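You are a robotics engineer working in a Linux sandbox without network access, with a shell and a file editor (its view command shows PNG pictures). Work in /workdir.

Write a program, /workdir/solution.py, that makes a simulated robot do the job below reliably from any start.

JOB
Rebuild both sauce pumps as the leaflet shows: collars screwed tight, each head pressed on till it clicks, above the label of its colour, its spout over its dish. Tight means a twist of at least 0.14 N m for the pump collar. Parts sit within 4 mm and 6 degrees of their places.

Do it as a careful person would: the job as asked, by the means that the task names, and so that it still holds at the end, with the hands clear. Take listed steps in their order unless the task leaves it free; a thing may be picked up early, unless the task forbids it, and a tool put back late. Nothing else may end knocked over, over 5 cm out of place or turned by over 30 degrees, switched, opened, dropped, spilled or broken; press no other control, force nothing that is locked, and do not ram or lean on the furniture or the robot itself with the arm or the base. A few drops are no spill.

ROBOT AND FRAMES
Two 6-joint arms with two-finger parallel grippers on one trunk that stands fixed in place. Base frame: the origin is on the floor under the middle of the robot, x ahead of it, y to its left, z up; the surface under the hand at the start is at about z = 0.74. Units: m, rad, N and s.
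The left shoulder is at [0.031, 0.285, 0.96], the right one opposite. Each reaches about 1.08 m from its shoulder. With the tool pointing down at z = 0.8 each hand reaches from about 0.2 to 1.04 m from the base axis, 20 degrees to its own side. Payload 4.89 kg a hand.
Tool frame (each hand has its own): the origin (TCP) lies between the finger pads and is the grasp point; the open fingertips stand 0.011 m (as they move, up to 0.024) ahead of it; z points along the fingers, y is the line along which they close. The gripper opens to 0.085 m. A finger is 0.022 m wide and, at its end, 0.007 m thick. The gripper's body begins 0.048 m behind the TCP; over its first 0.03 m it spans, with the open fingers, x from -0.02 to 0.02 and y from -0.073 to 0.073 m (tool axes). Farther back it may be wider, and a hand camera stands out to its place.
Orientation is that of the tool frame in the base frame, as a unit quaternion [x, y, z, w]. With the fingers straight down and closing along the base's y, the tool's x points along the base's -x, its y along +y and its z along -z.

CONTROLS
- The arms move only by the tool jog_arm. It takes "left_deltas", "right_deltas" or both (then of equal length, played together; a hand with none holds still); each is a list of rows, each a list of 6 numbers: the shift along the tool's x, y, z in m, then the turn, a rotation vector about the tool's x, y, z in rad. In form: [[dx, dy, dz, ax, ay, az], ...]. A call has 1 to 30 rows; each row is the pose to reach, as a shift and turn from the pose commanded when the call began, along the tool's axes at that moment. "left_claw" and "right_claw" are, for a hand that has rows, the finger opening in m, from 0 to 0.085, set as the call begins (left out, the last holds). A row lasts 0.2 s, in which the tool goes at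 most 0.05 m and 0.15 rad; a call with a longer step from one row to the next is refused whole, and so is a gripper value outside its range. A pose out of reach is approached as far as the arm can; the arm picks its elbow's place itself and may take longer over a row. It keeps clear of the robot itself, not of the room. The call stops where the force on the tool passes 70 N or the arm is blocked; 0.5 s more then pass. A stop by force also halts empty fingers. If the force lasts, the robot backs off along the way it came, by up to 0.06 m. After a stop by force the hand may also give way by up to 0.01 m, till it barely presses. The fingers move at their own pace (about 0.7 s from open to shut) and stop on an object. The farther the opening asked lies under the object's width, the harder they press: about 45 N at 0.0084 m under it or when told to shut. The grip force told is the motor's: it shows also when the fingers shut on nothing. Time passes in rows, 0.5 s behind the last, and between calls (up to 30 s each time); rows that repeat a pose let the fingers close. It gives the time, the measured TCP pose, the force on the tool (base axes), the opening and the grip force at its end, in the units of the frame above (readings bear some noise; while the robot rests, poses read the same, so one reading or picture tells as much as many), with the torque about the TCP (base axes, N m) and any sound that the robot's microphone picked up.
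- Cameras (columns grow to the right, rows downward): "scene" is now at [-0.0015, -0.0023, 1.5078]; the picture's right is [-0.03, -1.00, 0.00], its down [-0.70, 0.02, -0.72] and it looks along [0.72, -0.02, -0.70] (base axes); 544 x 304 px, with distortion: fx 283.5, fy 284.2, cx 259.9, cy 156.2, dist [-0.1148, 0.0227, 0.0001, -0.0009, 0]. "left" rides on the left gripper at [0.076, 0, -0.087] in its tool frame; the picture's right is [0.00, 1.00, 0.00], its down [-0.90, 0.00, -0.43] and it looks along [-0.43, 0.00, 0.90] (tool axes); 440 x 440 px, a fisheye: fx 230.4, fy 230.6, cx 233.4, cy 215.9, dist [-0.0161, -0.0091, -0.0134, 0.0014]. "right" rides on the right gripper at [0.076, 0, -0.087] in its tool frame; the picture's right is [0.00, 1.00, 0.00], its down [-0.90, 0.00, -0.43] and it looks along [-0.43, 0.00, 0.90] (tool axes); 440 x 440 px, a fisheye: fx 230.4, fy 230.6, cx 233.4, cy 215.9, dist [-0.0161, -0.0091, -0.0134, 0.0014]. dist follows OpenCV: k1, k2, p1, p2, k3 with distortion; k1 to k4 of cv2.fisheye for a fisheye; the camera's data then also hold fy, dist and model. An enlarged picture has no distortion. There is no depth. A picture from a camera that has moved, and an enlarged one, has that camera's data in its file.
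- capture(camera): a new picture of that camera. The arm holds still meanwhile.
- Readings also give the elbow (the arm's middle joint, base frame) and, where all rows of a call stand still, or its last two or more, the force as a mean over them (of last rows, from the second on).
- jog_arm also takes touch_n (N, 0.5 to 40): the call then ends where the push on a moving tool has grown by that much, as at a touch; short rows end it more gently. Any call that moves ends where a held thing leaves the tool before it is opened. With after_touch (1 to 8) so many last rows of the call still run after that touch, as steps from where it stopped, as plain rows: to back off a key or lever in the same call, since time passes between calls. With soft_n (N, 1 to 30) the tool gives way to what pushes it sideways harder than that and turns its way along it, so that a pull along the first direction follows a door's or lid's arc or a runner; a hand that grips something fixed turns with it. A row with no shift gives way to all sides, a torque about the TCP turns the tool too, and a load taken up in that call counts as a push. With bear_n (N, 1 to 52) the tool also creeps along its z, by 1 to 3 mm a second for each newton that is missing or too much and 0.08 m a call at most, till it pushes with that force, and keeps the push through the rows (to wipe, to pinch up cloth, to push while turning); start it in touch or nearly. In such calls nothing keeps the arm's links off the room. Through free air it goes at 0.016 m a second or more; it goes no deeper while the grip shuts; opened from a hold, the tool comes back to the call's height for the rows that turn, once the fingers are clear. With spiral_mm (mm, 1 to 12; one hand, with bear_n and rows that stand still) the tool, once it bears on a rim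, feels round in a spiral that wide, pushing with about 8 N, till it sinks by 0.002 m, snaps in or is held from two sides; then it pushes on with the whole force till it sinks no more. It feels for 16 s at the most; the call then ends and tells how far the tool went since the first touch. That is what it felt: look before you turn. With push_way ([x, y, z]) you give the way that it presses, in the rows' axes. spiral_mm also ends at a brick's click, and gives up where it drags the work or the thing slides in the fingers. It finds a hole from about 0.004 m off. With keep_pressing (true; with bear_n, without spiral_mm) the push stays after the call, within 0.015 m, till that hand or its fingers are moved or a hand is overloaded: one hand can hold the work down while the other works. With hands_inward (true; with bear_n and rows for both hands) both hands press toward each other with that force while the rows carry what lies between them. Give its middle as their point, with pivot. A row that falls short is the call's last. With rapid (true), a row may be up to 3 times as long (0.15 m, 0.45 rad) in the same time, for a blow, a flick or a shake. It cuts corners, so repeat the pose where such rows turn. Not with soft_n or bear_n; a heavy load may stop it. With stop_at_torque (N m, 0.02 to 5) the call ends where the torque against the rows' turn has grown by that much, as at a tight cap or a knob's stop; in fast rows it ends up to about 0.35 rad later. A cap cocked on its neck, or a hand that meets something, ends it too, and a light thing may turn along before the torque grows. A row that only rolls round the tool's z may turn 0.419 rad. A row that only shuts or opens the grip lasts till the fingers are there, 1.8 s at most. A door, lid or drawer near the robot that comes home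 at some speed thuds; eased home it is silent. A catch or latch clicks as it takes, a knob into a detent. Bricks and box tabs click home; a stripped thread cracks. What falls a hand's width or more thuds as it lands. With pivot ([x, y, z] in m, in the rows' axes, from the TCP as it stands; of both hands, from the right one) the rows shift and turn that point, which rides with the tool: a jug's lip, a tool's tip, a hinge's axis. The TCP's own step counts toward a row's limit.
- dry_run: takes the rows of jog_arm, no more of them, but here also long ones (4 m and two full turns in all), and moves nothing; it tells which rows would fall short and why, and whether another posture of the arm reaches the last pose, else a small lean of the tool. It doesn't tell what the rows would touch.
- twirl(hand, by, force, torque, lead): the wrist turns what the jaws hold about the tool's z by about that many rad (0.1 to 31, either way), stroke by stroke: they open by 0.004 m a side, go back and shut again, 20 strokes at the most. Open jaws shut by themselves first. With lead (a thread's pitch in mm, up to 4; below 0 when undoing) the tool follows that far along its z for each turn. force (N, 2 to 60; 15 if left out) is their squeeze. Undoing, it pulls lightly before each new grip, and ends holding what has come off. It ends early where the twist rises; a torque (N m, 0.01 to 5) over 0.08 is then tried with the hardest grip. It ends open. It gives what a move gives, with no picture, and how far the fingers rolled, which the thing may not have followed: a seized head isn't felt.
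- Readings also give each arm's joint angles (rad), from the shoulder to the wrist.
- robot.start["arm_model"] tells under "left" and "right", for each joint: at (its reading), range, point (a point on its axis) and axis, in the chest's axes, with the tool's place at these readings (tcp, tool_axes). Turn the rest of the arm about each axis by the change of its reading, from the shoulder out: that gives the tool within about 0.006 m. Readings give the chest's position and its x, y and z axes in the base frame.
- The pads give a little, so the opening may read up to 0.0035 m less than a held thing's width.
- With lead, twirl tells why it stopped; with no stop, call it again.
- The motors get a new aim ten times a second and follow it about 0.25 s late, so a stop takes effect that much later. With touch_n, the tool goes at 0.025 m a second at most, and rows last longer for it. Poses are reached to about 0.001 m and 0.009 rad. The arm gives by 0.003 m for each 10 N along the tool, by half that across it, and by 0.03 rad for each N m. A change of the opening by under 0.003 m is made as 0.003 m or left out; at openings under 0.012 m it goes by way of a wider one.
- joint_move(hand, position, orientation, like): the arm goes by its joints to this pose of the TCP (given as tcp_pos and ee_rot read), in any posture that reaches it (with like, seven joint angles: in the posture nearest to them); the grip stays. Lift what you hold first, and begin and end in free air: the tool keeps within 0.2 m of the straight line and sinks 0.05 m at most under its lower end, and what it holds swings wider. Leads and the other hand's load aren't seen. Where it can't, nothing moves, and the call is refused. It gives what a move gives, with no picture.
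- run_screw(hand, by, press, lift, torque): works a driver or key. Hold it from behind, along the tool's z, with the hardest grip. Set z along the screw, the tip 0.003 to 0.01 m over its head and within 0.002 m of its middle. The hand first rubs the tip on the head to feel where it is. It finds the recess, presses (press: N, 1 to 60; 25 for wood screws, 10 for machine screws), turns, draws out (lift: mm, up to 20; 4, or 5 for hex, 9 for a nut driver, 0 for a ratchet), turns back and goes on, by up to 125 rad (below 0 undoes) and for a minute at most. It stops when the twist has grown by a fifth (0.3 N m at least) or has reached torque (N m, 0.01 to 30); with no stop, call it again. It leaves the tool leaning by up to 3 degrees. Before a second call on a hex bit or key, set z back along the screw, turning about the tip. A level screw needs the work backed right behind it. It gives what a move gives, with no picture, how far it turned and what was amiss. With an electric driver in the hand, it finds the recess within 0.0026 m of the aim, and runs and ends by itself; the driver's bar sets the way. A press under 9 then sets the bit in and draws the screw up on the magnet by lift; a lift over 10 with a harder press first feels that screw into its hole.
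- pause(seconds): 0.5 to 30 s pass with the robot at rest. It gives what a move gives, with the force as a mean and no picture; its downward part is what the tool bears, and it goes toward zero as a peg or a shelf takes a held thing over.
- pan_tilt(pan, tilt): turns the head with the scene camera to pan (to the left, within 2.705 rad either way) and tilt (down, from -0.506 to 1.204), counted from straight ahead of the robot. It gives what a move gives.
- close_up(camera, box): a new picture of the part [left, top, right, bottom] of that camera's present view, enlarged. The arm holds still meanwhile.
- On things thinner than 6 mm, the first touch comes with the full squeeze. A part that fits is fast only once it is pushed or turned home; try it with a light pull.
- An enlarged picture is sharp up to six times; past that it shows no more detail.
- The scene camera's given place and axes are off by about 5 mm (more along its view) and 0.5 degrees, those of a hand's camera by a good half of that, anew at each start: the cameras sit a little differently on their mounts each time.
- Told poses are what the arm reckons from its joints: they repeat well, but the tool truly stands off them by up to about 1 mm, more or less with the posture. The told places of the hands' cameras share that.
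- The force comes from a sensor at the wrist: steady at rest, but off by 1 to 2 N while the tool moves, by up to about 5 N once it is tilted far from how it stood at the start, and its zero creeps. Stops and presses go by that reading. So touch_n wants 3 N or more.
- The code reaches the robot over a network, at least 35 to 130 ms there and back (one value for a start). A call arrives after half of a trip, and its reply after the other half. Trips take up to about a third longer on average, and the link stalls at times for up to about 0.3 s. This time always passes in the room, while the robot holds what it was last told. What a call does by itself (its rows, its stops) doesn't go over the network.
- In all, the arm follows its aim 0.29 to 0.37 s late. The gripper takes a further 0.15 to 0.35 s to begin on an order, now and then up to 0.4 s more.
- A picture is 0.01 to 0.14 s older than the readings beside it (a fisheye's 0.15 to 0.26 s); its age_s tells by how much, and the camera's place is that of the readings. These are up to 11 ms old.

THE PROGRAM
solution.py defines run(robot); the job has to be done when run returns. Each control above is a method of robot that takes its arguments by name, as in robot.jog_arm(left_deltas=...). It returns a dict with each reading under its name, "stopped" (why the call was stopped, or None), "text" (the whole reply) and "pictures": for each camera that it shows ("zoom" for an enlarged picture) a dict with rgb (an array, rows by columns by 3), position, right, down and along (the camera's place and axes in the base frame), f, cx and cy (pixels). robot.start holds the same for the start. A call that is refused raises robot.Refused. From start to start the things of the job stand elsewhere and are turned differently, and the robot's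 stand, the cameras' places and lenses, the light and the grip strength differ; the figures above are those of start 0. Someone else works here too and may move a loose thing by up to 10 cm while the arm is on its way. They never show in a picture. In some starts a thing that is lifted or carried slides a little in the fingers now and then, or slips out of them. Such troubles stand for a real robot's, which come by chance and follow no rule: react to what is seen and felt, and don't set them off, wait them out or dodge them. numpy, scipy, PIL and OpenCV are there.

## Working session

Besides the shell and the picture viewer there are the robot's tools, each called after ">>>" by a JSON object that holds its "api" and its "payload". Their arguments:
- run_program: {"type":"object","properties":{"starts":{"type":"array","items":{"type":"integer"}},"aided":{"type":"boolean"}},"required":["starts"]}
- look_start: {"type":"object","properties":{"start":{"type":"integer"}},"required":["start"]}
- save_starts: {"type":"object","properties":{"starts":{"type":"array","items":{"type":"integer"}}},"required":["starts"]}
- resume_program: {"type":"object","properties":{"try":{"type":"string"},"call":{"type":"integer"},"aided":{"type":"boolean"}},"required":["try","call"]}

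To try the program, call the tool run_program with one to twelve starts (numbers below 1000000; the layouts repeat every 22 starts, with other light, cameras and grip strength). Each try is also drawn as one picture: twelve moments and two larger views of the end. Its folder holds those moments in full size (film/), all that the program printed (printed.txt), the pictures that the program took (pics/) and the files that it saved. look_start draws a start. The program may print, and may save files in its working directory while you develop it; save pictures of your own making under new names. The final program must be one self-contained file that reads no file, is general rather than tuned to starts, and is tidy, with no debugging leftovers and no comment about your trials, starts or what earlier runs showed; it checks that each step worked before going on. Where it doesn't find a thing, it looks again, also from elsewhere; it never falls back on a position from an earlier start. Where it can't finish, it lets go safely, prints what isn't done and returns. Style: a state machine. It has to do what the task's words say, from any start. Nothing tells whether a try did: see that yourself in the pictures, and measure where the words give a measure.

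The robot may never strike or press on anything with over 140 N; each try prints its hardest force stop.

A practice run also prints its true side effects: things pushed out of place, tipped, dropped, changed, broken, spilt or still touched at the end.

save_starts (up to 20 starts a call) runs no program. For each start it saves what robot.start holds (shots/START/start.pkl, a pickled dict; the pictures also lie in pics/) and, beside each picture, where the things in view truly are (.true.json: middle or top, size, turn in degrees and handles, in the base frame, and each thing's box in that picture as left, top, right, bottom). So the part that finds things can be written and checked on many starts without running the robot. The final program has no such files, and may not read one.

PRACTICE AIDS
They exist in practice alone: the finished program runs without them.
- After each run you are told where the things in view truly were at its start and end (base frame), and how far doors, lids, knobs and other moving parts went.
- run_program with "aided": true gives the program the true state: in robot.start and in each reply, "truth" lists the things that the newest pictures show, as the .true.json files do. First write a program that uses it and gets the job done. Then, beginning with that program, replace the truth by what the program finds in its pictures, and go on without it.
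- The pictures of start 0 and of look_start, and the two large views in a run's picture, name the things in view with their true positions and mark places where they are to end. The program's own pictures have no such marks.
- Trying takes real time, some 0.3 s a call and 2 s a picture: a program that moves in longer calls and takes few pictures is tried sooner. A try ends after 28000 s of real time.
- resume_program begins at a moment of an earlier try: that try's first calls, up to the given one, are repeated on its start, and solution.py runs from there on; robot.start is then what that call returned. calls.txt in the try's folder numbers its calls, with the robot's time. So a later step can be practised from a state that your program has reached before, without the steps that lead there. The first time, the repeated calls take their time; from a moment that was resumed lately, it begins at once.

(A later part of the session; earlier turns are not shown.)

```bash
cd /workdir && sed -n 1,330p src/g_plan.py
```

```text
# ---------------------------------------------------------------------------------------------
# How the parts are held and where they go
# ---------------------------------------------------------------------------------------------

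class Grip(NamedTuple):
    """A place to hold a thing, in millimetres: the point between the pads, the width there, how
    far the fingertips pass that point, and the directions that the hand may face. The pads close
    across the thing's axis, or else on its two ends."""
    point: tuple
    width: float
    bite: float
    spins: tuple = tuple(np.arange(24) * FULL / 24)
    cost: float = 0.0
    on_ends: bool = False


ACROSS_Y, ACROSS_X = (0.0, HALF), (QUARTER, -QUARTER)
FALLEN_ONLY = 1.0
HEAD_GRIPS = [Grip((0, 0, 38), 40, 7), Grip((0, 0, 41.5), 40, 5, cost=0.3), Grip((0, 0, 8), 22, 6, cost=FALLEN_ONLY),
              Grip((0, 0, 23), 46, 7, cost=FALLEN_ONLY, on_ends=True)]
GRIPS = {
    "stand": [Grip((0, y, 94), 20, 12, ACROSS_X) for y in (10, 36, 62)]
    + [Grip((x, y, 94), 9, 12, ACROSS_Y, 0.3) for x in (-56, -36, 36, 56) for y in (-26.5, 98.5)]
    + [Grip((x, y, 94), 10, 12, ACROSS_X, 0.3) for x in (-107, 107) for y in (15, 45)]
    + [Grip((x, 36, 119), 48, 6.5, ACROSS_Y) for x in (-56, 56)],
    "dish": [Grip((0, 0, 15), 52, 9), Grip((0, 0, 5), 48, 4, cost=FALLEN_ONLY)],
    "lid": [Grip((0, 0, 19.5), 48, 6.5, ACROSS_Y)]
    + [Grip((0, y, 19.5), 40, 6.5, ACROSS_X, 1.5) for y in (-21.5, 21.5)],
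    "barrel": [Grip((0, 0, 110), 30, 12), Grip((0, 0, 114), 30, 8, cost=0.15),
               Grip((0, 0, 60), 31, 10, cost=FALLEN_ONLY)],
    "ball": [Grip((0, 0, 8), 16, 5.5)],
    "spring": [Grip((0, 0, 41), 22.5, 9), Grip((0, 0, 25), 50, 6, cost=FALLEN_ONLY, on_ends=True)],
    "piston": [Grip((0, 0, 75), 12, 13), Grip((0, 0, 45), 12, 8, cost=0.6)],
    "collar": [Grip((0, 0, 10.5), 42, 7), Grip((0, 0, 5), 42, 4, cost=FALLEN_ONLY),
               Grip((0, 0, 8.7), 17.4, 8, cost=FALLEN_ONLY, on_ends=True)],
    "red head": HEAD_GRIPS,
    "cream head": HEAD_GRIPS,
}
THUMB = Grip((0, 0, 49), 0, 0)
FINGER_ROOM = 12 * MM
STAND_OFF = 0.05
RIM = 143 * MM
TAB_HEIGHT = 15 * MM
DISH_STEP, LID_STEP, COLLAR_STEP, HEAD_STEP = 2, 3, 8, 9
IN_BORE = ("ball", "spring")
LIFT = 0.035


class Grasp:
    """A tool pose in a thing's frame: a grip, turned about the thing's axis and pitched about the closing line."""

    def __init__(self, kind, grip, spin, pitch, bite, slide):
        self.kind, self.pitch, self.width = kind, pitch, grip.width * MM
        self.opening = self.width + FINGER_ROOM
        self.pivot = pose(np.multiply(grip.point, MM)) @ turn_z(spin)
        self.tool = (self.pivot @ turn_y(pitch) @ POINTING_DOWN @ turn_z(QUARTER * grip.on_ends)
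                     @ pose((slide * MM, 0, bite * MM - fingertips(self.width))))
        self.cost = grip.cost + 1.6 * abs(pitch) + 0.05 * abs(slide) + 0.1 * (grip.bite - bite)

    def fits(self):
        """Whether the fingers meet the thing with their pads alone."""
        skin = local(self.tool, self.kind.shape.skin)
        return (gripper(self.opening).gap(skin, 2 * MM) > 1.5 * MM
                and gripper(self.width + 2 * MM).gap(skin, 2 * MM) > 0.2 * MM)


@functools.lru_cache(maxsize=None)
def grasps(kind, upright):
    """The grasps for a thing that stands, or for one that does not; cheapest first."""
    pitches = ((0.17, 0.35, 0.52, 0.7, 0.87, 1.05) if upright
               else (0.35, 0.52, 0.7, 0.87, 1.05, 1.3, 1.57, 1.9, 2.2, 2.4, 2.6))
    grips = [grip for grip in GRIPS[kind.name] if grip.cost != FALLEN_ONLY or not upright]
    found = [Grasp(kind, grip, spin, sign * pitch, bite, slide) for grip in grips for spin in grip.spins
             for pitch in ((QUARTER,) if grip.on_ends else pitches) for sign in (1, -1)
             for bite, slide in ((grip.bite, 0), (grip.bite, 5), (grip.bite, -5), (4, 6), (4, -6))]
    found += [Grasp(kind, grip, spin, 0.0, grip.bite, 0) for grip in grips if not grip.on_ends for spin in grip.spins]
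    return sorted(found, key=lambda grasp: grasp.cost)


def thumbs(kind):
    """Poses that hold the shut fingertips, or else their lowest edge, just over the middle of a head's top."""
    return [Grasp(kind, THUMB, spin, pitch, 0, 11 * np.sign(pitch))
            for spin in THUMB.spins for pitch in (0.0, 0.17, -0.17, 0.35, -0.35, 0.52, -0.52)]


class Seat:
    """Where a part belongs on the stand; heights are given in millimetres over the table.

    The part comes in from above at the entry and rests at the height; one that is screwed or
    pressed on goes down further, to its home. The guide is the seat whose part shows the way
    in. Without one the stand does.
    """

    def __init__(self, step, name, side, y, entry, height, home=None, guide=None):
        self.step, self.kind, self.side, self.guide = step, KINDS[name], side, guide
        self.offset = pose(np.array([56 * side, y, height]) * MM)
        self.entry, self.height, self.home = (TABLE + level * MM for level in (entry, height, home or height))
        self.part, self.fastened, self.done = None, False, False

    def fastens(self):
        return self.home < self.height

    def __str__(self):
        return f"{self.kind.name} of the {'right' if self.side > 0 else 'left'} pump"


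def pump_seats(side):
    """One pump's seats, numbered by the leaflet's steps. The head's colour waits for the label."""
    lid = Seat(LID_STEP, "lid", side, 36, 105, 98)
    barrel = Seat(4, "barrel", side, 36, 124, 21, guide=lid)
    piston = Seat(7, "piston", side, 36, 143, 95, guide=barrel)
    return [Seat(DISH_STEP, "dish", side, -66.5, 105, 12), lid, barrel,
            Seat(5, "ball", side, 36, 143, 27, guide=barrel), Seat(6, "spring", side, 36, 143, 45, guide=barrel),
            piston, Seat(COLLAR_STEP, "collar", side, 36, 184, 138, 130, piston),
            Seat(HEAD_STEP, "cream head", side, 36, 184, 177.5, 170, piston)]


class World:
    """What is known of the table top and the things on it. Fallen kinds may be found any way up."""

    def __init__(self):
        self.things, self.doubted, self.fallen, self.top = [], [], set(), None
        self.seats = sorted(pump_seats(-1) + pump_seats(1), key=lambda seat: seat.step)

    @property
    def stand(self):
        return next(thing for thing in self.things if thing.kind.name == "stand")

    def waiting(self):
        """The seats of the leaflet's next step that are not done."""
        seats = [seat for seat in self.seats if not seat.done]
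        return [seat for seat in seats if seat.step == seats[0].step]

    def seated(self):
        return [seat.part for seat in self.seats if seat.part]

    def loose(self):
        return [thing for thing in self.things
                if thing.kind.name in GRIPS and thing not in [self.stand, *self.seated()]]

    def others(self, *without):
        return [thing for thing in self.things if thing not in without]

    def cloud(self, *without):
        return np.concatenate([thing.skin() for thing in self.others(*without)] + [np.zeros((0, 3))])

    def landings(self, seat):
        """Where a part may rest that falls at a seat: in it, or caught on the lid's tabs or the rod's tip."""
        at = self.stand.pose @ seat.offset
        landings = [at_height(at, height) for height in {seat.height, seat.home}]
        if seat.kind.name == "barrel":
            landings += [at @ lift(TAB_HEIGHT) @ turn_z(angle) for angle in (0.26, 0.79, 1.31)]
        if seat.step == COLLAR_STEP:
            landings += [at @ turn @ pose((2.9 * MM, 0, 30.3 * MM)) @ turn_y(-1.13) for turn in headings(FULL / 12)]
        if seat.step == HEAD_STEP:
            landings.append(at @ pose((0, -1.7 * MM, 3 * MM)) @ turn_x(0.68))
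        return landings

    def hints(self, kind):
        """Poses worth a look for a kind: where it was last, and the free seats that it may have dropped into."""
        seats = [seat for seat in self.waiting() if seat.kind is kind and not seat.part and kind.name not in IN_BORE]
        return ([thing.pose for thing in self.loose() if thing.kind is kind]
                + [at for seat in seats for at in self.landings(seat)])

    def is_open(self, seat, part):
        """Whether no other loose thing lies in a part's way down into a seat."""
        solids = part.shape.solids.moved(self.stand.pose @ seat.offset)
        way = sum((solids.moved(lift(rise)) for rise in np.linspace(0, seat.entry - seat.height, 5)), NOTHING)
        return all(way.gap(other.skin(), MM) >= 0 for other in self.loose() if other is not part)

    def sits_in(self, part, seat):
        """Whether a part is in a seat, though perhaps not yet home."""
        axis, play = (seat.guide.part.pose, 6 * MM) if seat.guide else (self.stand.pose @ seat.offset, 4 * MM)
        return (length((part.pose - axis)[:2, 3]) < play and lean(part.pose) < (0.2 if seat.fastens() else 0.09)
                and part.pose[2, 3] < (seat.entry + 2 * MM if seat.fastens() else seat.height + 4.5 * MM))

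    def doubt(self, *things):
        """Note things that were not as the search had them; if that happens again, they may lie any way up."""
        for thing in things:
            if any(other.kind is thing.kind for other in self.doubted):
                self.fallen.add(thing.kind)
            self.doubted.append(copy.copy(thing))

    def trust(self, thing):
        """A credit for turning up as it was seen before, a debit for where it was sought in vain."""
        seen, doubted = (sum(other.kind is thing.kind and length(other.centre() - thing.centre()) < 0.008
                             and abs(lean(other.pose) - lean(thing.pose)) < 0.5 for other in others)
                         for others in (self.things, self.doubted))
        return -0.08 * doubted if doubted else 0.04 * seen

    def move_stand(self, at):
        change = at @ inverse(self.stand.pose)
        for thing in [self.stand, *self.seated()]:
            thing.pose = rigid(change @ thing.pose)


# ---------------------------------------------------------------------------------------------
# Planning
# ---------------------------------------------------------------------------------------------

class Plan(NamedTuple):
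    """Take a thing from where it is to a goal pose: in a seat, or else on the table."""
    cost: float
    thing: Thing
    hand: str
    grasp: Grasp
    goal: np.ndarray
    seat: Seat = None


class Stroke(NamedTuple):
    """Push a thing along the table with the shut fingers, from one tool pose to another."""
    hand: str
    start: np.ndarray
    end: np.ndarray


class Picker(NamedTuple):
    """The grasps on offer, cheapest first, and what each costs for a hand."""
    grasps: list
    cost: object


def backed(tool, distance=STAND_OFF):
    return tool @ lift(-distance)


def at_height(at, height):
    return lift(height - at[2, 3]) @ at


def distance(start, goal):
    """How far apart two poses are, with a turn counted by the arc at a finger's length."""
    return length(goal[:3, 3] - start[:3, 3]) + 0.1 * length(rotation_vector(inverse(start) @ goal))


def headings(period):
    return [turn_z(angle) for angle in np.arange(0, FULL - 0.01, period or FULL / 24)]


def hangs_over(other, part):
    return any(part.solids().moved(lift(height)).grown(-MM).gap(other.skin(), MM) < 0 for height in (0.01, 0.025, 0.04))


def let_go_height(seat, goal, tool, width):
    """The seat's height, unless the fingers have to stop above the barrel's rim."""
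    if seat.guide is None or seat.guide.kind.name != "barrel":
        return seat.height
    return max(seat.height, TABLE + RIM + 2 * MM + goal[2, 3] - gripper(width).moved(tool).bottom())


class Planner:
    """Chooses grasps, places and routes that the arms can reach and that keep clear of things."""

    def __init__(self, world, arms):
        self.world, self.arms = world, arms
        self.failures = Counter()

    def gap(self, hand, tool, body, cloud, limit):
        return (body.moved(tool) + self.arms[hand].links(tool)).gap(cloud, limit)

    def crowding(self, hand, tools, opening, cloud):
        """A cost for passing near things; infinite for touching them."""
        gap = 8 * MM
        for tool in tools:
            gap = min(gap, self.gap(hand, tool, gripper(opening) + CAMERA_BODY, cloud, gap))
            if gap < 1.4 * MM:
                return math.inf
        return 1.5 * (1 - gap / (8 * MM)) ** 2

    def stop_cost(self, hand, grasp, tool, floor, rise, cloud, flattest=0.4):
        """The cost of standing at a tool pose and of leaving it, both straight up and backwards."""
        if tool[2, 2] > -flattest:
            return math.inf
        cost = max(self.arms[hand].strain(at) for at in (tool, backed(tool), lift(rise) @ tool))
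        headroom = (gripper(grasp.width) + CAMERA_BODY).moved(tool).bottom() - floor
        if cost == math.inf or headroom < MM or not grasp.fits:
            return math.inf
        cost += 0.5 * max(0.0, 0.8 + tool[2, 2]) + max(0.0, 2 - headroom / MM)
        tools = [tool, backed(tool, STAND_OFF / 2), backed(tool), lift(rise / 2) @ tool, lift(rise) @ tool]
        return cost + self.crowding(hand, tools, grasp.opening, cloud)

    def picker(self, thing):
        """The ways to take hold of a thing where it is."""
        floor = thing.solids().bottom()
        cloud = self.world.cloud(thing)
        cloud = cloud[cloud[:, 2] > floor + 2 * MM]
        around = solids_of(self.world.others(thing), thing.centre(), 0.15)

        @functools.lru_cache(maxsize=None)
        def cost(hand, grasp):
            tool = thing.pose @ grasp.tool
            total = self.stop_cost(hand, grasp, tool, floor, LIFT, cloud)
            if total < math.inf:
                total += 2 * around.hide((backed(tool) @ CAMERA)[:3, 3], thing.skin()[::25] + 3 * MM * UP).mean()
            return grasp.cost + total + 0.5 * self.failures[hand, grasp]
        return Picker(grasps(thing.kind, is_upright(thing.pose)), cost)

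    def carry(self, thing, picker, goals, seat=None, steepest=math.pi, bound=math.inf):
        """The cheapest way to take a thing to one of the goal poses."""
        riders = self.world.seated() if thing is self.world.stand else []
        cloud, known, best = self.world.cloud(thing, *riders), {}, None
        for grasp in picker.grasps:
            if grasp.cost + 0.2 >= bound:
                break
            for hand in HANDS if abs(grasp.pitch) <= steepest else ():
                for goal in goals if picker.cost(hand, grasp) + 0.1 < bound else ():
                    tool = goal @ grasp.tool
                    key = hand, (np.round(tool, 4) + 0.0).tobytes()
                    if key not in known:
                        drop = let_go_height(seat, goal, tool, grasp.width) - goal[2, 3] if seat else 0.0
                        rise = seat.entry + 0.012 - goal[2, 3] - drop if seat else LIFT
                        known[key] = self.stop_cost(hand, grasp, lift(drop) @ tool, TABLE, rise, cloud)
                    if picker.cost(hand, grasp) + known[key] < bound:
                        bound = picker.cost(hand, grasp) + known[key]
                        best = Plan(bound, thing, hand, grasp, goal, seat)
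        return best

    def to_seat(self, part, picker, seat, bound=math.inf):
        """Take a part straight to a seat. One that gets fastened has to stand first, so that it is held true."""
        if not self.world.is_open(seat, part) or seat.fastens() and lean(part.pose) > 0.25:
            return None
        goals = [self.world.stand.pose @ seat.offset @ turn for turn in headings(part.kind.period)]
        under_spout = seat.step == DISH_STEP and any("head" in other.kind.name for other in self.world.seated())
        steepest = 0.9 if under_spout else 0.4 if seat.step in (DISH_STEP, COLLAR_STEP) else 0.55
        return self.carry(part, picker, goals, seat, steepest, bound)

    def spots(self, part, keep_clear, border=0.08):
        """Free places on the table, the roomiest, nearest and most central first, and clear of its edge if possible."""
```

```bash
cd /workdir && sed -n 330,600p src/g_plan.py
```

```text
        """Free places on the table, the roomiest, nearest and most central first, and clear of its edge if possible."""
        grid = np.array([(x, y) for x in np.arange(0.56, 0.95, 0.015) for y in np.arange(-0.62, 0.62, 0.015)])
        room = cKDTree(np.concatenate([self.world.cloud(part), *keep_clear])[:, :2]).query(grid)[0]
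        inside = np.array([inset(self.world.top, point) for point in grid])
        cost = (np.maximum(0.075 - room, 0) * 25 + np.maximum(border - inside, 0) * 15 + np.abs(grid[:, 1]) * 1.5
                + np.maximum(grid[:, 0] - 0.72, 0) * 4 + length(grid - part.centre()[:2]))
        chosen = []
        for index in np.argsort(cost):
            is_free = room[index] > 0.036 and inside[index] > 0.035
            if is_free and all(length(grid[index] - spot) > 0.06 for spot in chosen):
                chosen.append(grid[index])
        return chosen

    def to_table(self, part, picker, keep_clear=(), seats=(), may_lie=True):
        """Stand a part on the table, from where it can go to one of the seats; else lay it where it can be stood up."""
        cloud = np.concatenate([self.world.cloud(part), *keep_clear])
        if is_upside_down(part.pose):
            return self.turn_over(part, picker, cloud, self.spots(part, keep_clear, 0.13)[:8])
        standing = headings(ROUND)
        lying = pose((*-part.centre()[:2], -part.solids().bottom())) @ part.pose
        lying = [turn_z(math.pi + angle - math.atan2(lying[1, 2], lying[0, 2])) @ lying
                 for angle in (0, 0.5, -0.5, 1, -1)]
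        spots = [spot for spot in self.spots(part, keep_clear, 0.08 if is_upright(part.pose) else 0.12)
                 if length(spot - part.pose[:2, 3]) > 0.04 or not is_upright(part.pose)][:14 if may_lie else 4]
        for rests in [standing] + [lying] * (may_lie and not is_upright(part.pose)):
            for spot in spots:
                goals = [goal for goal in (pose((*spot, TABLE)) @ rest for rest in rests)
                         if part.shape.solids.moved(goal).gap(cloud, 0.012) >= 0.012
                         and inset(self.world.top, place(goal, part.kind.centre)) > 0.03]
                plan = self.carry(part, picker, goals)
                if plan and (not seats or self.leads_on(plan, seats)):
                    return plan
        return None

    def turn_over(self, part, picker, cloud, spots):
        """Lay a part that is upside down on its side, or else bring it so far round that it tips on to its foot."""
        picks = sorted(((picker.cost(hand, grasp), hand, grasp) for grasp in picker.grasps for hand in HANDS),
                       key=lambda pick: pick[0])
        tilt, best = next((lean(rest) for rest, _ in part.kind.rests if 1 < lean(rest) < 2), 0.95), None
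        for spot in spots:
            for (cost, hand, grasp), turn in itertools.product(picks[:150], headings(ROUND)[::2]):
                goal = pose((*spot, 0)) @ turn @ turn_y(-math.copysign(tilt, grasp.pitch)) @ inverse(grasp.pivot)
                foot = part.shape.solids.moved(goal).bottom()
                body = (gripper(grasp.opening) + CAMERA_BODY).moved(goal @ grasp.tool)
                fall = max(0.0, foot + 8 * MM - body.bottom())
                goal, cost = lift(TABLE + fall - foot) @ goal, cost + 50 * fall
                if cost < (best.cost if best else math.inf) and part.shape.solids.moved(goal).gap(cloud, 0.02) >= 0.02:
                    cost += self.stop_cost(hand, grasp, goal @ grasp.tool, TABLE, LIFT, cloud, flattest=0.05)
                    if cost < (best.cost if best else math.inf):
                        best = Plan(cost, part, hand, grasp, goal)
            if best:
                return best
        return None

    def leads_on(self, plan, seats):
        """Whether a part could go on towards one of the seats from a plan's goal."""
        part, before = plan.thing, plan.thing.pose
        part.pose = plan.goal
        picker = self.picker(part)
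        onward = (any(self.to_seat(part, picker, seat, 3.0) for seat in seats)
                  or not is_upright(part.pose) and self.to_table(part, picker, seats=seats, may_lie=False))
        part.pose = before
        return bool(onward)

    def covers(self, part):
        """The loose things that hang over a part. Of two that seem to hang over each other, the higher one does."""
        return [other for other in self.world.loose() if other is not part and hangs_over(other, part)
                and (other.centre()[2] > part.centre()[2] or not hangs_over(part, other))]

    def clear_away(self, parts, keep_clear):
        for part in parts:
            plan = None if self.covers(part) else self.to_table(part, self.picker(part), keep_clear)
            if plan:
                return plan
        covering = [other for part in parts for other in self.covers(part) if other not in parts]
        return self.clear_away(covering + parts, keep_clear) if covering else None

    def next_move(self, seats):
        """The best move towards filling one of the seats: direct, by way of the table, or clearing the way.

        A part that is caught high on the stand comes first.
        """
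        parts = [part for part in self.world.loose() if any(seat.kind is part.kind for seat in seats)]
        parts = [part for part in parts if part.solids().bottom() > TABLE + 0.03] or parts
        for part in parts:
            if part.kind.name == "spring" and part.pose[:3, 2] @ unit(part.centre() * (1, 1, 0)) > 0.3:
                part.pose = part.pose @ turned_about(part.kind.centre, turn_y(HALF))
        pickers = {part: self.picker(part) for part in parts if not self.covers(part)}
        best = None
        for (part, picker), seat in itertools.product(pickers.items(), seats):
            if seat.kind is part.kind:
                best = self.to_seat(part, picker, seat, best.cost if best else 4.0) or best
        for part, picker in pickers.items():
            best = best or self.to_table(part, picker, seats=[seat for seat in seats if seat.kind is part.kind])
        for part in parts:
            near = [other for other in self.world.loose() if other is not part
                    and part.solids().gap(other.skin(), 0.1) < 0.1]
            near.sort(key=lambda other: (other not in self.covers(part), part.solids().gap(other.skin(), 0.1)))
            around = [part.skin() + (dx, dy, 0) for dx in (-0.04, 0.04) for dy in (-0.04, 0.04)]
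            best = best or self.clear_away(near, around)
        return best

    def stroke(self, part, shift, cloud):
        """The steepest way for the tips of shut fingers to push a part along by a shift."""
        body, solids, skin, way = gripper(0.0) + CAMERA_BODY, part.solids(), part.skin(), unit(shift)
        height = solids.bottom() + 3 * MM
        behind = (*part.centre()[:2], height + 5 * MM) - np.outer(np.arange(0, 0.1, 0.002), way)
        contact = behind[np.flatnonzero(solids.distance(behind) < 6 * MM).max(initial=0)]
        turns = headings(FULL / 12)
        for tilt, bearing, roll in itertools.product((0.0, 0.3, 0.55, 0.8, 1.0), turns, turns):
            start = pose(contact - (0.016 + 0.03 * tilt) * way) @ bearing @ turn_y(tilt) @ roll @ POINTING_DOWN
            rise = height - body.moved(backed(start, fingertips(0.0))).bottom()
            if start[2, 3] + rise > height + 12 * MM:
                continue
            start = lift(rise) @ backed(start, fingertips(0.0))
            descent = [backed(start, back) for back in (STAND_OFF, STAND_OFF / 2, 0.0)]
            sweep = [pose(shift * share) @ start for share in np.linspace(0.2, 1, 5)]
            for hand in HANDS:
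                if (self.is_clear(hand, descent + sweep + [backed(sweep[-1])], body, cloud, 2 * MM)
                        and self.is_clear(hand, descent, body, skin, 3 * MM)):
                    return Stroke(hand, start, sweep[-1])
        return None

    def shove(self, part):
        """A push that brings a part which cannot be gripped further into the open."""
        solids, centre, cloud = part.solids(), part.centre(), self.world.cloud(part)
        cloud = cloud[cloud[:, 2] > solids.bottom() + 3 * MM]
        tall = cKDTree(cloud[cloud[:, 2] > TABLE + 0.06, :2])
        room = solids.gap(cloud, 4 * MM) - 3 * MM

        def cost(point):
            return (10 * max(0.0, 0.1 - tall.query(point[:2])[0]) + 4 * max(0.0, point[0] - 0.8)
                    + 15 * max(0.0, 0.09 - inset(self.world.top, point)))

        shifts = [turn[:3, 0] * span for turn in headings(ROUND) for span in (0.05, 0.09, 0.13)]
        for shift in sorted(shifts, key=lambda shift: cost(centre + shift) + 2 * length(shift)):
            if (solids.bottom() < TABLE + 0.02 and cost(centre + shift) < cost(centre) + 0.1
                    and all(solids.gap(cloud - shift * share, 4 * MM) > room for share in np.linspace(0.15, 1, 7))):
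                stroke = self.stroke(part, shift, cloud)
                if stroke:
                    return stroke
        return None

    def fastening(self, seat, offered=None):
        """The easiest grasp on a part that sits in its seat; a collar is taken from straight above."""
        picker = self.picker(seat.part)
        plans = [Plan(picker.cost(hand, grasp), seat.part, hand, grasp, seat.part.pose, seat)
                 for grasp in offered or picker.grasps for hand in HANDS
                 if abs(grasp.pitch) <= 0.55 * (seat.step == HEAD_STEP)]
        return min((plan for plan in plans if plan.cost < math.inf), key=lambda plan: plan.cost, default=None)

    def viewpoint(self, hand, eye, target):
        """The easiest tool pose that brings a hand's camera to the eye and the target into its view."""
        cloud, best = self.world.cloud(), None
        facing = pose(eye) @ between(-UP, target - eye) @ POINTING_DOWN
        for spin, ahead in itertools.product(np.arange(24) * FULL / 24, (0.0, 0.2, 0.4)):
            tool = facing @ turn_z(spin) @ turn_x(-ahead) @ inverse(hand.mount)
            turn = length(rotation_vector(inverse(hand.tool) @ tool))
            cost = hand.arm.strain(tool) + 2 * (1 + tool[2, 2]) + 0.1 * turn
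            if cost < (best[0] if best else math.inf) and self.is_clear(hand.name, [tool], hand.body(), cloud, 0.012):
                best = cost, tool

    def works_at(self, stand, elbow=0.36):
        """Whether some hand can point straight down at each dish and pump of a stand."""
        stops = [(side * 56 * MM, y * MM, z * MM) for side in (1, -1) for y, z in ((-66.5, 145), (36, 232))]
        return all(any(arm.strain(pose(point) @ POINTING_DOWN, elbow) < math.inf for arm in self.arms.values())
                   for point in place(stand, stops))

    def stand_move(self, away_from=None):
        """The shortest slide that brings the stand within reach, and away from a part that lies too close to it.

        Parts in its way are moved first. Once the lids cover its walls, it is pulled by the tabs of one.
        """
        world, stand, loose = self.world, self.world.stand, self.world.loose()
        block = box((-112, 112), (-103, 103), (0, 105)).moved(stand.pose)
        fixed = world.cloud(stand, *loose, *world.seated())
        shifts = [np.array([x, y, 0.0]) for x in np.arange(-0.24, 0.06, 0.01) for y in np.arange(-0.2, 0.201, 0.01)]
        if away_from:
            skin = away_from.skin()
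            room = block.gap(skin, 0.2) + 0.06
            shifts = [shift for shift in shifts if block.gap(skin - shift, room) >= room]
        shifts = [shift for shift in shifts
                  if inset(world.top, stand.pose[:3, 3] + shift) > 0.105
                  and self.works_at(pose(shift) @ stand.pose, 0.41)]
        options = []
        for shift in sorted(shifts, key=length)[:160:2]:
            swept = sum((block.moved(pose(shift * share)) for share in (0.2, 0.4, 0.6, 0.8, 1)), NOTHING)
            if swept.gap(fixed, 0.01) >= block.gap(fixed, 0.01):
                blockers = [part for part in loose if swept.gap(part.skin(), 0.012) < block.gap(part.skin(), 0.012)]
                options.append((length(shift) + 0.03 * len(blockers), shift, swept, blockers))
        picker, covered = self.picker(stand), any(part.kind.name == "lid" for part in world.seated())
        for _, shift, swept, blockers in sorted(options, key=lambda option: option[0])[:12]:
            def pull_cost(hand, grasp):
                off_centre = place(stand.pose, grasp.pivot[:3, 3] - (0, 0.02, 0)) - stand.pose[:3, 3]
                lever = np.cross(off_centre, unit(shift))[2]
                return picker.cost(hand, grasp) + 15 * abs(lever) if (grasp.width > 0.04) == covered else math.inf
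            plan = (self.clear_away(blockers, [swept.grown(0.02).skin(0.015)]) if blockers
                    else self.carry(stand, Picker(picker.grasps, pull_cost), [pose(shift) @ stand.pose], steepest=0.9))
            if plan:
                return plan
        return None

    def is_clear(self, hand, path, body, cloud, margin):
        return (all(self.arms[hand].strain(tool, 0.2) < math.inf for tool in path)
                and all(self.gap(hand, tool, body, cloud, margin) >= margin
                        and body.moved(tool).bottom() > TABLE + margin
                        for tool in path))

    def slack(self, hand, tool, body, cloud):
        """The margin that can be asked for on the way to or from a tight place."""
        return min(4 * MM, self.gap(hand, tool, body, cloud, 5 * MM) - MM, body.moved(tool).bottom() - TABLE - MM)

    def is_passable(self, hand, start, corners, goal, body, cloud, margin):
        """Whether the way through the corners keeps the margin, and its first and last leg what they can of it."""
        line = self.arms[hand].line
        across = corners[:1] + [tool for leg in zip(corners, corners[1:]) for tool in line(*leg, 0.03)]
        ends = (start, line(start, corners[0], 0.015)), (goal, line(corners[-1], goal, 0.015)[:-1])
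        return (self.is_clear(hand, across, body, cloud, margin)
                and all(self.is_clear(hand, leg, body, cloud, self.slack(hand, end, body, cloud)) for end, leg in ends))

    def route(self, hand, start, goal, body, cloud):
        """Corners of a way to the goal: straight if that is free, else up, across and down."""
        arm = self.arms[hand]
        slack = min(self.slack(hand, end, body, cloud) for end in (start, goal))
        margin = min(0.018, slack + 0.08 * max(0.0, distance(start, goal) - 0.03))
        if self.is_clear(hand, arm.line(start, goal, 0.02), body, cloud, margin):
            return [goal]
        vias = itertools.product(np.arange(0, 0.3, 0.03), (0, 0.04, 0.09, 0.16))
        for rise, pull in sorted(vias, key=lambda via: via[0] + 2 * via[1]):
            corners = []
            for end in (start, goal):
                inward = unit((arm.base - end[:3, 3]) * (1, 1, 0))
                corner = at_height(end, max(start[2, 3], goal[2, 3]) + rise)
                corners.append(pose(inward * pull) @ corner if arm.solve(corner)[2] < 0.8 else corner)
            if self.is_passable(hand, start, corners, goal, body, cloud, 0.018):
                return corners + [goal]
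        return None

    def lift_off(self, hand, tool, body, cloud):
        """Where to lift a load to: out of what it sits in, and inward if it is near the table's edge."""
        point, top = tool[:3, 3], self.world.top
        inward = unit(np.array([inset(top, point + step) - inset(top, point - step) for step in 0.05 * np.eye(3)]))
        slanted = pose(LIFT * UP + inward * np.clip(0.1 - inset(top, point), 0, 0.045)) @ tool
        if self.is_clear(hand, self.arms[hand].line(tool, slanted, 0.012), body, cloud, 4 * MM):
            return slanted
        lifted = [lift(height) @ tool for height in np.arange(LIFT, 0.15, 0.02)]
        return next((at for at in lifted if self.is_clear(hand, [at], body, cloud, 2 * MM)), lifted[0])

    def low_route(self, hand, start, goal, body, cloud):
        """A way for a load that keeps it low and away from the table's edge, so that a slip does little harm."""
        straight = [start] + self.arms[hand].line(start, goal, 0.028)
        aside = np.cross(UP, unit((goal - start)[:3, 3] * (1, 1, 0)))
        best, least = None, math.inf
        for detour in (0.0, 0.05, -0.05, 0.1, -0.1, 0.16, -0.16):
            way = [pose(aside * detour * math.sin(angle)) @ tool
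                   for tool, angle in zip(straight, np.linspace(0, math.pi, len(straight)))]
            way = [lift(TABLE + LIFT - body.moved(tool).bottom()) @ tool for tool in way]
            rises = [next((rise for rise in np.linspace(0, 0.54, 14) ** 2
                           if self.is_clear(hand, [lift(rise) @ tool], body, cloud, 0.022)), 1.0) for tool in way]
            rises = grey_closing(maximum_filter1d(rises, 3), 5)
            way = [lift(rise) @ tool for rise, tool in zip(rises, way)]
            points = np.array([tool[:3, 3] for tool in way])
            exposure = 1 + 4 * np.clip(1 - np.array([inset(self.world.top, point) for point in points]) / 0.15, 0, 2)
            risk = ((LIFT + rises) * exposure)[1:] @ (length(np.diff(points, axis=0)) + 0.005)
            if risk < least and self.is_passable(hand, start, way, goal, body, cloud, 8 * MM):
                best, least = way + [goal], risk
        return best
```

```bash
cd /workdir && cat build.sh && cat dev/tail.py && ls runs | tail -20 && cat dev/thumbmock.py && cat dev/press.py
```

```text
#!/bin/bash
# build.sh [dev]  -> solution.py
cd /workdir
python3 - "$@" <<'P'
import glob,sys
parts=[open(f).read().strip('\n') for f in sorted(glob.glob('src/*.py'))]
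s='\n\n\n'.join(parts)+'\n'
if 'dev' in sys.argv: s+=open('dev/tail.py').read().replace('@OPT@','dict(%s)'%','.join(sys.argv[2:]))
open('solution.py','w').write(s); compile(s,'solution.py','exec'); print(len(s.split('\n')),'lines')
P


# ===== development only: logging =====
import time as _time, pickle as _pickle, traceback as _tb
_LOG=open('log.txt','w'); _FITS=[]; _S={'t':0.0,'n':0,'pic':0,'state':'','job':None,'truth':[]}; _T0=_time.time()
def _v(a,k=1,d=1): return '['+' '.join('%.*f'%(d,x*k) for x in np.ravel(a))+']'
def _log(*a): _LOG.write(' '.join(map(str,a))+'\n'); _LOG.flush()
class _Robot:
    def __init__(s,r): s._r=r; s.start=r.start; s.Refused=r.Refused
    def __getattr__(s,name):
        def call(**kw):
            r=getattr(s._r,name)(**kw); _S['n']+=1; _S['t']=r.get('time_s',_S['t'])
            if name=='close_up':
                _S['pic']+=1; r['pictures']['zoom']['num']=_S['n']
            if r.get('truth'):
                _S['truth']=r['truth']
                if _S['state']=='survey' and name=='close_up':
                    for t in r['truth']: _S['seen'][t['name'],tuple(np.round(t['centre'],2))]=t
            if name!='close_up':
                h=kw.get('hand') or ('left' if 'left_deltas' in kw else 'right'); o={k:v for k,v in kw.items() if 'deltas' not in k and k!='rapid'}
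                extra=[l[:110] for l in r['text'].split('\n') if any(w in l for w in('heard','reach','other arm','rolled','strokes','short','since'))]
                if _S['state'] not in('survey','calibrate') or extra or r['stopped']:
                  _log('      #%d %.0fs %s %s n%d'%(_S['n'],_S['t'],name[:5],h[0],len(kw.get(h+'_deltas',[]))),o or '',_v(r[h+'_tcp_pos'],1000),'F',_v(r[h+'_contact_force']),'T',_v(r[h+'_wrist_torque'],1,2),'w%.1f/%.0f'%(r[h+'_grip_width']*1000,r[h+'_gripper_force']),(r['stopped'] or '').replace('the force on the tool','F').replace('stopped in ','')[:70],extra or '')
            return r
        return call
_vi=View.__init__
def _vinit(s,picture,*a,**k): _vi(s,picture,*a,**k); s.num=picture.get('num'); s.rgb=picture['rgb']
View.__init__=_vinit
_NAMES={id(k.shape):n for n,k in KINDS.items()}; _NAMES[id(OPEN_PADS)]='pads'; _NAMES.update({id(c):'spring' for c in COILS})
_TN={'dish':'drip dish','lid':'pump lid','barrel':'pump barrel','ball':'valve ball','spring':'pump spring','piston':'pump piston','collar':'pump collar','red head':'red pump head','cream head':'cream pump head','stand':'twin pump stand'}
_TC={'dish':(0,0,8.5),'lid':(0,0,13),'barrel':(0,0,61),'ball':(0,0,8),'spring':(0,0,25),'piston':(0,0,44.5),'collar':(0,0,8.5),'red head':(0,-42,23),'cream head':(0,-42,23),'stand':(0,0,52.5)}
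_PICS={}; _FORCES=PRESS_FORCES
_OPT=eval('''@OPT@''')
_fi=Fit.__init__
def _finit(s,shape,guess,views,play,pivot=None,around=NOTHING,reach=6*MM):
    _fi(s,shape,guess,views,play,pivot,around,reach)
    if _S['state']=='survey' : return
    n=_NAMES[id(shape)]; pv=guess if pivot is None else pivot; d=inverse(pv)@s.pose@inverse(guess)@pv; e=''
    if n in _TN:
        c=place(s.pose,np.array(_TC[n])*MM); T=[t for t in _S['truth'] if t['name']==_TN[n]]
        if T:
            t=min(T,key=lambda t:length(c-t['centre'])); e='err'+_v(c-t['centre'],1000)+' yaw %.1f/%s tilt %.1f/%s'%(math.degrees(heading(s.pose)),t['yaw'],math.degrees(lean(s.pose)),t.get('tilt',0))
    _log('    fit%d %s %s m%.2f n%d'%(len(_FITS),n,[v.num for v in views],s.match,s.count),'d',_v(d[:3,3],1000),_v(rotation_vector(d),57.3),'at',_v(s.pose[:3,3]-(0,0,TABLE),1000),e)
    for v in views:
        if v.num not in _PICS: _PICS[v.num]=cv2.imencode('.png',np.asarray(v.rgb,np.uint8))[1]
    _FITS.append(dict(name=n,state=_S['state'],guess=guess,play=play,pivot=pivot,around=vars(around),reach=reach,pose=s.pose,match=s.match,count=s.count,
        views=[dict(num=v.num,f=v.focal,centre=v.centre,camera=v.camera,blockers=vars(v.blockers)) for v in views],truth=_S['truth']))
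Fit.__init__=_finit
def _wrapstate(name):
    f=getattr(Job,name)
    def g(s):
        _S['state']=name; p=s.plan; _S['seen']={} if name=='survey' else _S.get('seen')
        _log('%s %.0fs (real %.0f)'%(name.upper(),_S['t'],_time.time()-_T0), '' if not p or name not in('approach','recover') else '%s %s pitch %.0f at %s -> %s %s cost %.2f'%(p.thing.kind.name,p.hand,math.degrees(p.grasp.pitch),_v(p.thing.pose[:3,3],1000,0),p.seat,_v(p.goal[:3,3],1000,0),p.cost))
        if name=='insert' and _OPT.get('yaw') and p.seat and 'head' in p.thing.kind.name and not _S.get(('yaw',p.thing.kind.name)):
            _S['yaw',p.thing.kind.name]=y=_random.choice((-1,1))*_random.uniform(.08,_OPT['yaw']); s.plan=p._replace(goal=p.goal@turn_z(y)); _log('  YAW OFFSET %.1f'%math.degrees(y)); s.hand.move(s.hover())
        if name=='insert' and _OPT.get('flange') and p.seat and p.thing.kind.name=='barrel':
            y=_random.choice((-1,1))*_random.uniform(.07,_OPT['flange']); s.plan=p._replace(goal=p.goal@turn_z(y)); _log('  FLANGE OFFSET %.1f'%math.degrees(y)); s.hand.move(s.hover())
        if name=='grip' and _OPT.get('high') and p.seat and p.thing.kind.name=='piston' and p.grasp.cost<.5 and not _S.get(('high',p.seat.side)):
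            _S['high',p.seat.side]=y=_random.uniform(.012,_OPT['high']); p.thing.pose=lift(y)@p.thing.pose; _log('  GRIP HIGH %.1f'%(y*1000))
        globals()['PRESS_FORCES']=_FORCES
        if name=='press' and _OPT.get('weak') and not _S.get(('weak',p.seat.side)):
            _S['weak',p.seat.side]=1
            if _random.random()<.5:
                globals()['PRESS_FORCES']=_FORCES[:1] if _random.random()<.5 else (10.0,); _log('  WEAK PRESS')
            else:
                a=_random.uniform(0,FULL); t=_random.uniform(.08,.13); _log('  COCKED %.1f at %.0f'%(math.degrees(t),math.degrees(a)))
                jog({s.hand:s.hand.path([turned_about(place(s.held_pose(),(0,0,.005)),pose(turn=(t*math.cos(a),t*math.sin(a),0)))@s.hand.tool],.002,.03)})
        if name=='thumb': _S.setdefault('said',[]).append('THUMB')
        try: r=f(s)
        except Exception as e: _log('  !! TROUBLE',repr(e)); raise
        if name=='make_room': _S.setdefault('said',[]).append('ROOM:'+r.name)
        if name=='tighten' and _OPT.get('strip'):
            h=s.hand; h.move(h.tool@lift(.05))
            for tq in (.3,.4,.55,.75,1.0): h.read(s.robot.twirl(hand=h.name,by=3.0,force=15.0,torque=tq,lead=3.0))
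            h.move(backed(h.tool))
        if name=='tighten' and _OPT.get('probe'):
            h=s.hand; h.move(h.tool@lift(.05)); op=h.width; h.set_opening(.03); t0=h.tool; z0=s.robot.pause(seconds=.6)[h.name+'_wrist_torque'][2]; out=[]
            for k in range(1,16):
                q=jog({h:[h.tool@turn_z(.012)]*3}); tz=q[h.name+'_wrist_torque'][2]-z0
                out.append('%.3f:%.2f'%(rotation_vector(inverse(t0)@h.tool)[2],tz))
                if abs(tz)>.27: break
            _log('  PROBE',' '.join(out)); h.set_opening(.054); h.move(backed(h.tool))
        if name=='survey':
            mine=[(_TN[t.kind.name],place(t.pose,np.array(_TC[t.kind.name])*MM),t) for t in s.world.things if t.kind.name in _TN]
            true=[t for t in _S['seen'].values() if t['name'] in _TN.values()]
            same=lambda m,t: m[0]==t['name'] and length(m[1]-t['centre'])<.012
            _log('  found:','; '.join('%s %s %.2f%s'%(m[2].kind.name,_v(m[1],1000,0),m[2].score,' FALSE' if true and not any(same(m,t) for t in true) else ' lying') for m in mine if m[2] not in s.world.seated() and (lean(m[2].pose)>.5 or true and not any(same(m,t) for t in true))),
                 '| true:','; '.join('%s %s tilt %s%s'%(t['name'],_v(t['centre'],1000,0),t.get('tilt',0),'' if any(same(m,t) for m in mine) else ' MISSED') for t in true if t.get('tilt',0)>8 or not any(same(m,t) for m in mine)))
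            _S.setdefault('truths',[]).append(true)
            _S.setdefault('worlds',[]).append(([(t.kind.name,t.pose,t.score) for t in s.world.things],s.world.top))
        return r
    setattr(Job,name,g)
for _s in State:
    if _s is not State.DONE: _wrapstate(_s.name.lower())
_sinit=Search.__init__
def _search_init(s,views,*a):
    _S.setdefault('surveys',[]).append([dict(num=v.num,f=v.focal,centre=v.centre,camera=v.camera,blockers=vars(v.blockers)) for v in views])
    for v in views: _PICS[v.num]=cv2.imencode('.png',np.asarray(v.rgb,np.uint8))[1]
    _sinit(s,views,*a)
Search.__init__=_search_init
import random as _random
_mv=Hand.move
def _move(s,*corners):
    job=_S['job']
    at_lift=_S['state']=='grip'; far=length(corners[-1][:3,3]-s.tool[:3,3])>.1
    if job.taken and s is job.hand and any(k in job.plan.thing.kind.name for k in _OPT.get('kinds',('',))) and _S.get('drops',0)<_OPT.get('most',6) and _random.random()<(_OPT.get('lift',0) if at_lift else _OPT.get('drop',0) if far and _S['state'] in('carry','aim') else 0):
        path=s.path(corners); k=len(path) if at_lift else _random.randrange(int(len(path)*_OPT.get('late',0)),len(path)); _S['drops']=_S.get('drops',0)+1
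        if k>2: jog({s:path[:k-2]})
        jog({s:path[max(0,k-2):k+2]},**{s.name+'_claw':job.plan.grasp.opening})
        if not s.is_at(path[min(k+1,len(path)-1)]): raise Trouble('drop and stop')
        _log('  DROP',job.plan.thing.kind.name,_v(job.held_pose()[:3,3]-(0,0,TABLE),1000,0),'stand-rel',_v(local(job.world.stand.pose,job.held_pose()[:3,3]),1000,0))
        s.set_opening(max(0.0,job.plan.grasp.width-PINCH))
        raise Trouble('drop '+job.plan.thing.kind.name)
    return _mv(s,*corners)
Hand.move=_move
_fl=Hand.feel
def _feel(s,*corners,force=6.0):
    job=_S['job']; key=('ins',job.plan and job.plan.thing.kind.name.split()[-1])
    if _S['state']=='insert' and job.plan.seat and len(corners)==2 and _S.get(key,0)<_OPT.get('each',1) and _S.get('drops',0)<_OPT.get('most',6) and any(k in job.plan.thing.kind.name for k in _OPT.get('kinds',('',))) and _random.random()<_OPT.get('ins',0):
        _S[key]=_S.get(key,0)+1; _S['drops']=_S.get('drops',0)+1; a,b=corners; u=_random.uniform(0.1,0.8)
        at=lift((b-a)[2,3]*u)@a; c=(at@inverse(job.plan.grasp.tool))[:3,3]
        if job.plan.thing.kind.name=='barrel': at=turned_about(c,turn_z(_random.choice((-1,1))*_random.uniform(.05,.5)))@at
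        _fl(s,at); _log('  DROP in insert',job.plan.thing.kind.name,'%.2f'%u)
        s.set_opening(job.plan.grasp.opening); s.set_opening(max(0.0,job.plan.grasp.width-PINCH)); return True
    return _fl(s,*corners,force=force)
Hand.feel=_feel
import builtins as _b
def print(*a):
    t=str(a[0])
    if t.startswith('Setback'): _log('  ?? SETBACK',t[9:]); _S.setdefault('said',[]).append('SLIP '+(_S['job'].plan.thing.kind.name if _S['job'].plan else '') if 'held thing' in t else t[9:53].replace('the ',''))
    else: _b.print(t[:110])
def run(robot):
    try: _S['job']=Job(_Robot(robot)); _S['job'].run()
    except Exception: _log(_tb.format_exc()); _b.print(_tb.format_exc()[-700:])
    _b.print('; '.join(k+('' if n==1 else ' x%d'%n) for k,n in ((k,len(list(g))) for k,g in itertools.groupby(_S.get('said',[])))))
    print('sim %.0f s, real %.0f s, %d calls, %d pics'%(_S['t'],_time.time()-_T0,_S['n'],_S['pic']))
    _pickle.dump(dict(fits=_FITS,pics=_PICS,surveys=_S.get('surveys'),worlds=_S.get('worlds'),truths=_S.get('truths')),open('fits.pkl','wb'))
035_start110
035_start111
035_start112
035_start113
035_start114
035_start115
035_start116
035_start117
036_start115
036_start116
037_start115
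038_start115
039_start115
039_start116
040_start115
040_start17
040_start4
040_start5
040_start6
040_start7
from mock import *
arms=arms_of()
for i in map(int,sys.argv[1:]):
    w=world_of(i); out,ok=simulate(w,arms); P=Planner(w,arms); res=[]
    for s in w.seats[-2:]:
        if not s.part: res.append('none'); continue
        t0=time.time(); p=P.fastening(s,thumbs(s.kind))
        res.append('NO' if not p else '%s p%.0f c%.2f %.1fs route %s'%(p.hand,math.degrees(p.grasp.pitch),p.cost,time.time()-t0,bool(P.route(p.hand,PARK[p.hand],backed(s.part.pose@p.grasp.tool),gripper(0.)+CAMERA_BODY,w.cloud()))))
    print(i,ok,res,flush=True)
import re,glob,sys
for f in sorted(f for r in sys.argv[1:] for f in glob.glob(f'/workdir/runs/{r}_start*/log.txt')):
    out=[]; cur=None
    for l in open(f):
        if re.match(r'[A-Z]',l):
            if cur: out.append(' '.join(cur))
            cur=[] if l.startswith('PRESS') else None
        elif cur is not None and '#' in l and 'claw' not in l:
            m=re.search(r' ([\d.]+)\] F \[(\S+) (\S+) (\S+)\]',l); cur.append('%.0f%s'%(float(m.group(4)),'*' if 'snap' in l else ''))
    print(f.split('/')[3],' | '.join(out))
```

```bash
cd /workdir && sed -n 296,320p src/i_job.py; cat dev/pl.py | head -60; cat dev/mocklie.py | head -80
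```

```text
        known = []
        if world.seated():
            fit = locate(world.stand, views, world.things, 3 * MM)
            found = [fit] if fit.match >= GOOD_MATCH else search.find(KINDS["stand"], [], 1, world)
            if not found:
                raise Trouble("the stand is not to be seen")
            world.move_stand(found[0].pose)
            known = [world.stand, *world.seated()]
        known = search.complete(known, world)
        if not any(thing.kind.name == "stand" for thing in known):
            raise Trouble("the stand is not to be seen")
        world.things = known
        for seat in (seat for seat in world.seats if seat.step == DISH_STEP and seat.done):
            fit = locate(seat.part, views, known, 3 * MM)
            seat.part.pose = fit.pose
            if fit.match < GOOD_MATCH or not world.sits_in(seat.part, seat):
                self.setback(f"the {seat} has been knocked out of its ring")
                others = world.others(seat.part)
                seat.part, seat.done = None, False
                world.fallen.add(seat.kind)
                world.things = search.complete(others, world)
        for seat, part in itertools.product(world.waiting(), world.loose()):
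            if part.kind is seat.kind and (seat.fastens() or seat.step == DISH_STEP) and world.sits_in(part, seat):
                seat.part, seat.done = part, not seat.fastens()
        return State.CHOOSE
"""pl.py RUN survey#: rebuild the world of a survey"""
from sf import *
from mock import arms_of,PARK,carried
def world_at(D,n):
    W=World(); W.things=[Thing(KINDS[k],T,s) for k,T,s in D['worlds'][n][0]]; W.top=D['worlds'][n][1]; W.seats[-1].kind=KINDS['red head']
    for s in W.seats:
        c=[t for t in W.loose() if t.kind is s.kind and length((t.pose-at_height(W.stand.pose@s.offset,s.home))[:3,3])<.006]
        if c: s.part,s.done=c[0],True
    return W
if __name__=='__main__':
    D=load(sys.argv[1]); W=world_at(D,int(sys.argv[2])); P=Planner(W,arms_of())
    op=[s for s in W.seats if not s.done]; op=[s for s in op if s.step==op[0].step]
    for t in W.loose():
        if any(s.kind is t.kind for s in op):
            pk=P.picker(t); ok=[(pk.cost(h,g),h,g) for g in pk.grasps for h in HANDS if pk.cost(h,g)<math.inf]
            print(t.kind.name,(t.centre()*1000).round(),t.pose[:3,2],len(ok),sorted({(h[0],round(math.degrees(g.pitch))) for c,h,g in ok}))
    t0=time.time(); p=P.next_move(op); print(p and (p.thing.kind.name,p.hand,math.degrees(p.grasp.pitch),p.seat and str(p.seat),p.goal[:3,3],lean(p.goal),p.cost),time.time()-t0)
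"""lying parts offline: mocklie.py SEED N"""
from mock import *
arms=arms_of(); rng=np.random.default_rng(int(sys.argv[1]))
def stage(i,step):
    w=world_of(i); P=Planner(w,arms)
    while not P.works_at(w.stand.pose):
        p=P.stand_move()
        if p.thing is w.stand: w.move_stand(p.goal)
        else: p.thing.pose=p.goal
    for s in w.seats:
        if s.step<step:
            s.part=next(t for t in w.loose() if t.kind is s.kind); s.part.pose=at_height(w.stand.pose@s.offset,s.home)
    return w,P
only=sys.argv[3:] 
for n in range(int(sys.argv[2])):
    i=rng.integers(20); name,step=[('barrel',4),('spring',6),('piston',7),('cream head',9),('red head',9),('dish',2),('collar',8)][rng.integers(7)]
    w,P=stage(i,step); part=rng.choice([t for t in w.loose() if t.kind.name==name]); home=part.pose[:3,3].copy()
    racks=[t for t in w.things if 'rack' in t.kind.name]
    for _ in range(200):
        rest=part.kind.rests[1+rng.integers(len(part.kind.rests)-1)][0]
        part.pose=pose((*(home[:2]+rng.normal(size=2)*.02),TABLE))@turn_z(rng.uniform(0,FULL))@rest
        if part.solids().gap(w.cloud(part),.002)>=.001 and inset(w.top,part.centre())>.01: break
    if only and str(n) not in only: continue
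    out=['lean%.0f'%math.degrees(lean(part.pose))]; t0=time.time(); c=part.centre(); hd=math.degrees(math.atan2(part.pose[1,2],part.pose[0,2])); ok=False
    for k in range(8):
        open_=[s for s in w.seats if not s.part and s.step==step]
        if not open_: ok=True; break
        p=P.next_move(open_)
        if not p: out.append('NOPLAN'); break
        h,g,th=p.hand,p.grasp,p.thing; tool=th.pose@g.tool; tag=''
        if not P.route(h,PARK[h],backed(tool),gripper(g.opening)+CAMERA_BODY,w.cloud()): tag+='!go'
        hover=at_height(p.goal,p.seat.entry+0.012)@g.tool if p.seat else lift(.022)@p.goal@g.tool
        tag+=carried(P,w,h,g,th,tool,hover)
        if is_upside_down(th.pose) and not p.seat:
            tag+='T%.0f'%math.degrees(lean(p.goal)); a=math.atan2(p.goal[1,2],p.goal[0,2]); r=th.kind.rests[0 if th.kind.period==ROUND else 1][0]
            r=turn_z(a-math.atan2(r[1,2],r[0,2]))@r; th.pose=pose((*(place(p.goal,th.kind.centre)-place(r,th.kind.centre))[:2],TABLE))@r
        else: th.pose=p.goal
        if p.seat: p.seat.part=th
        out.append(('' if p.seat else '>' if lean(p.goal)<.5 else '_')+th.kind.name[:4]+h[0]+'%.0f'%math.degrees(g.pitch)+tag)
    if not ok or len(out)>5 or '!' in ''.join(out) or time.time()-t0>15: print(n,i,name,(c[:2]*1000).round(),'hd %.0f'%hd,'OK' if ok else 'FAIL','%.0fs'%(time.time()-t0),' '.join(out),flush=True)
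print('done')
```

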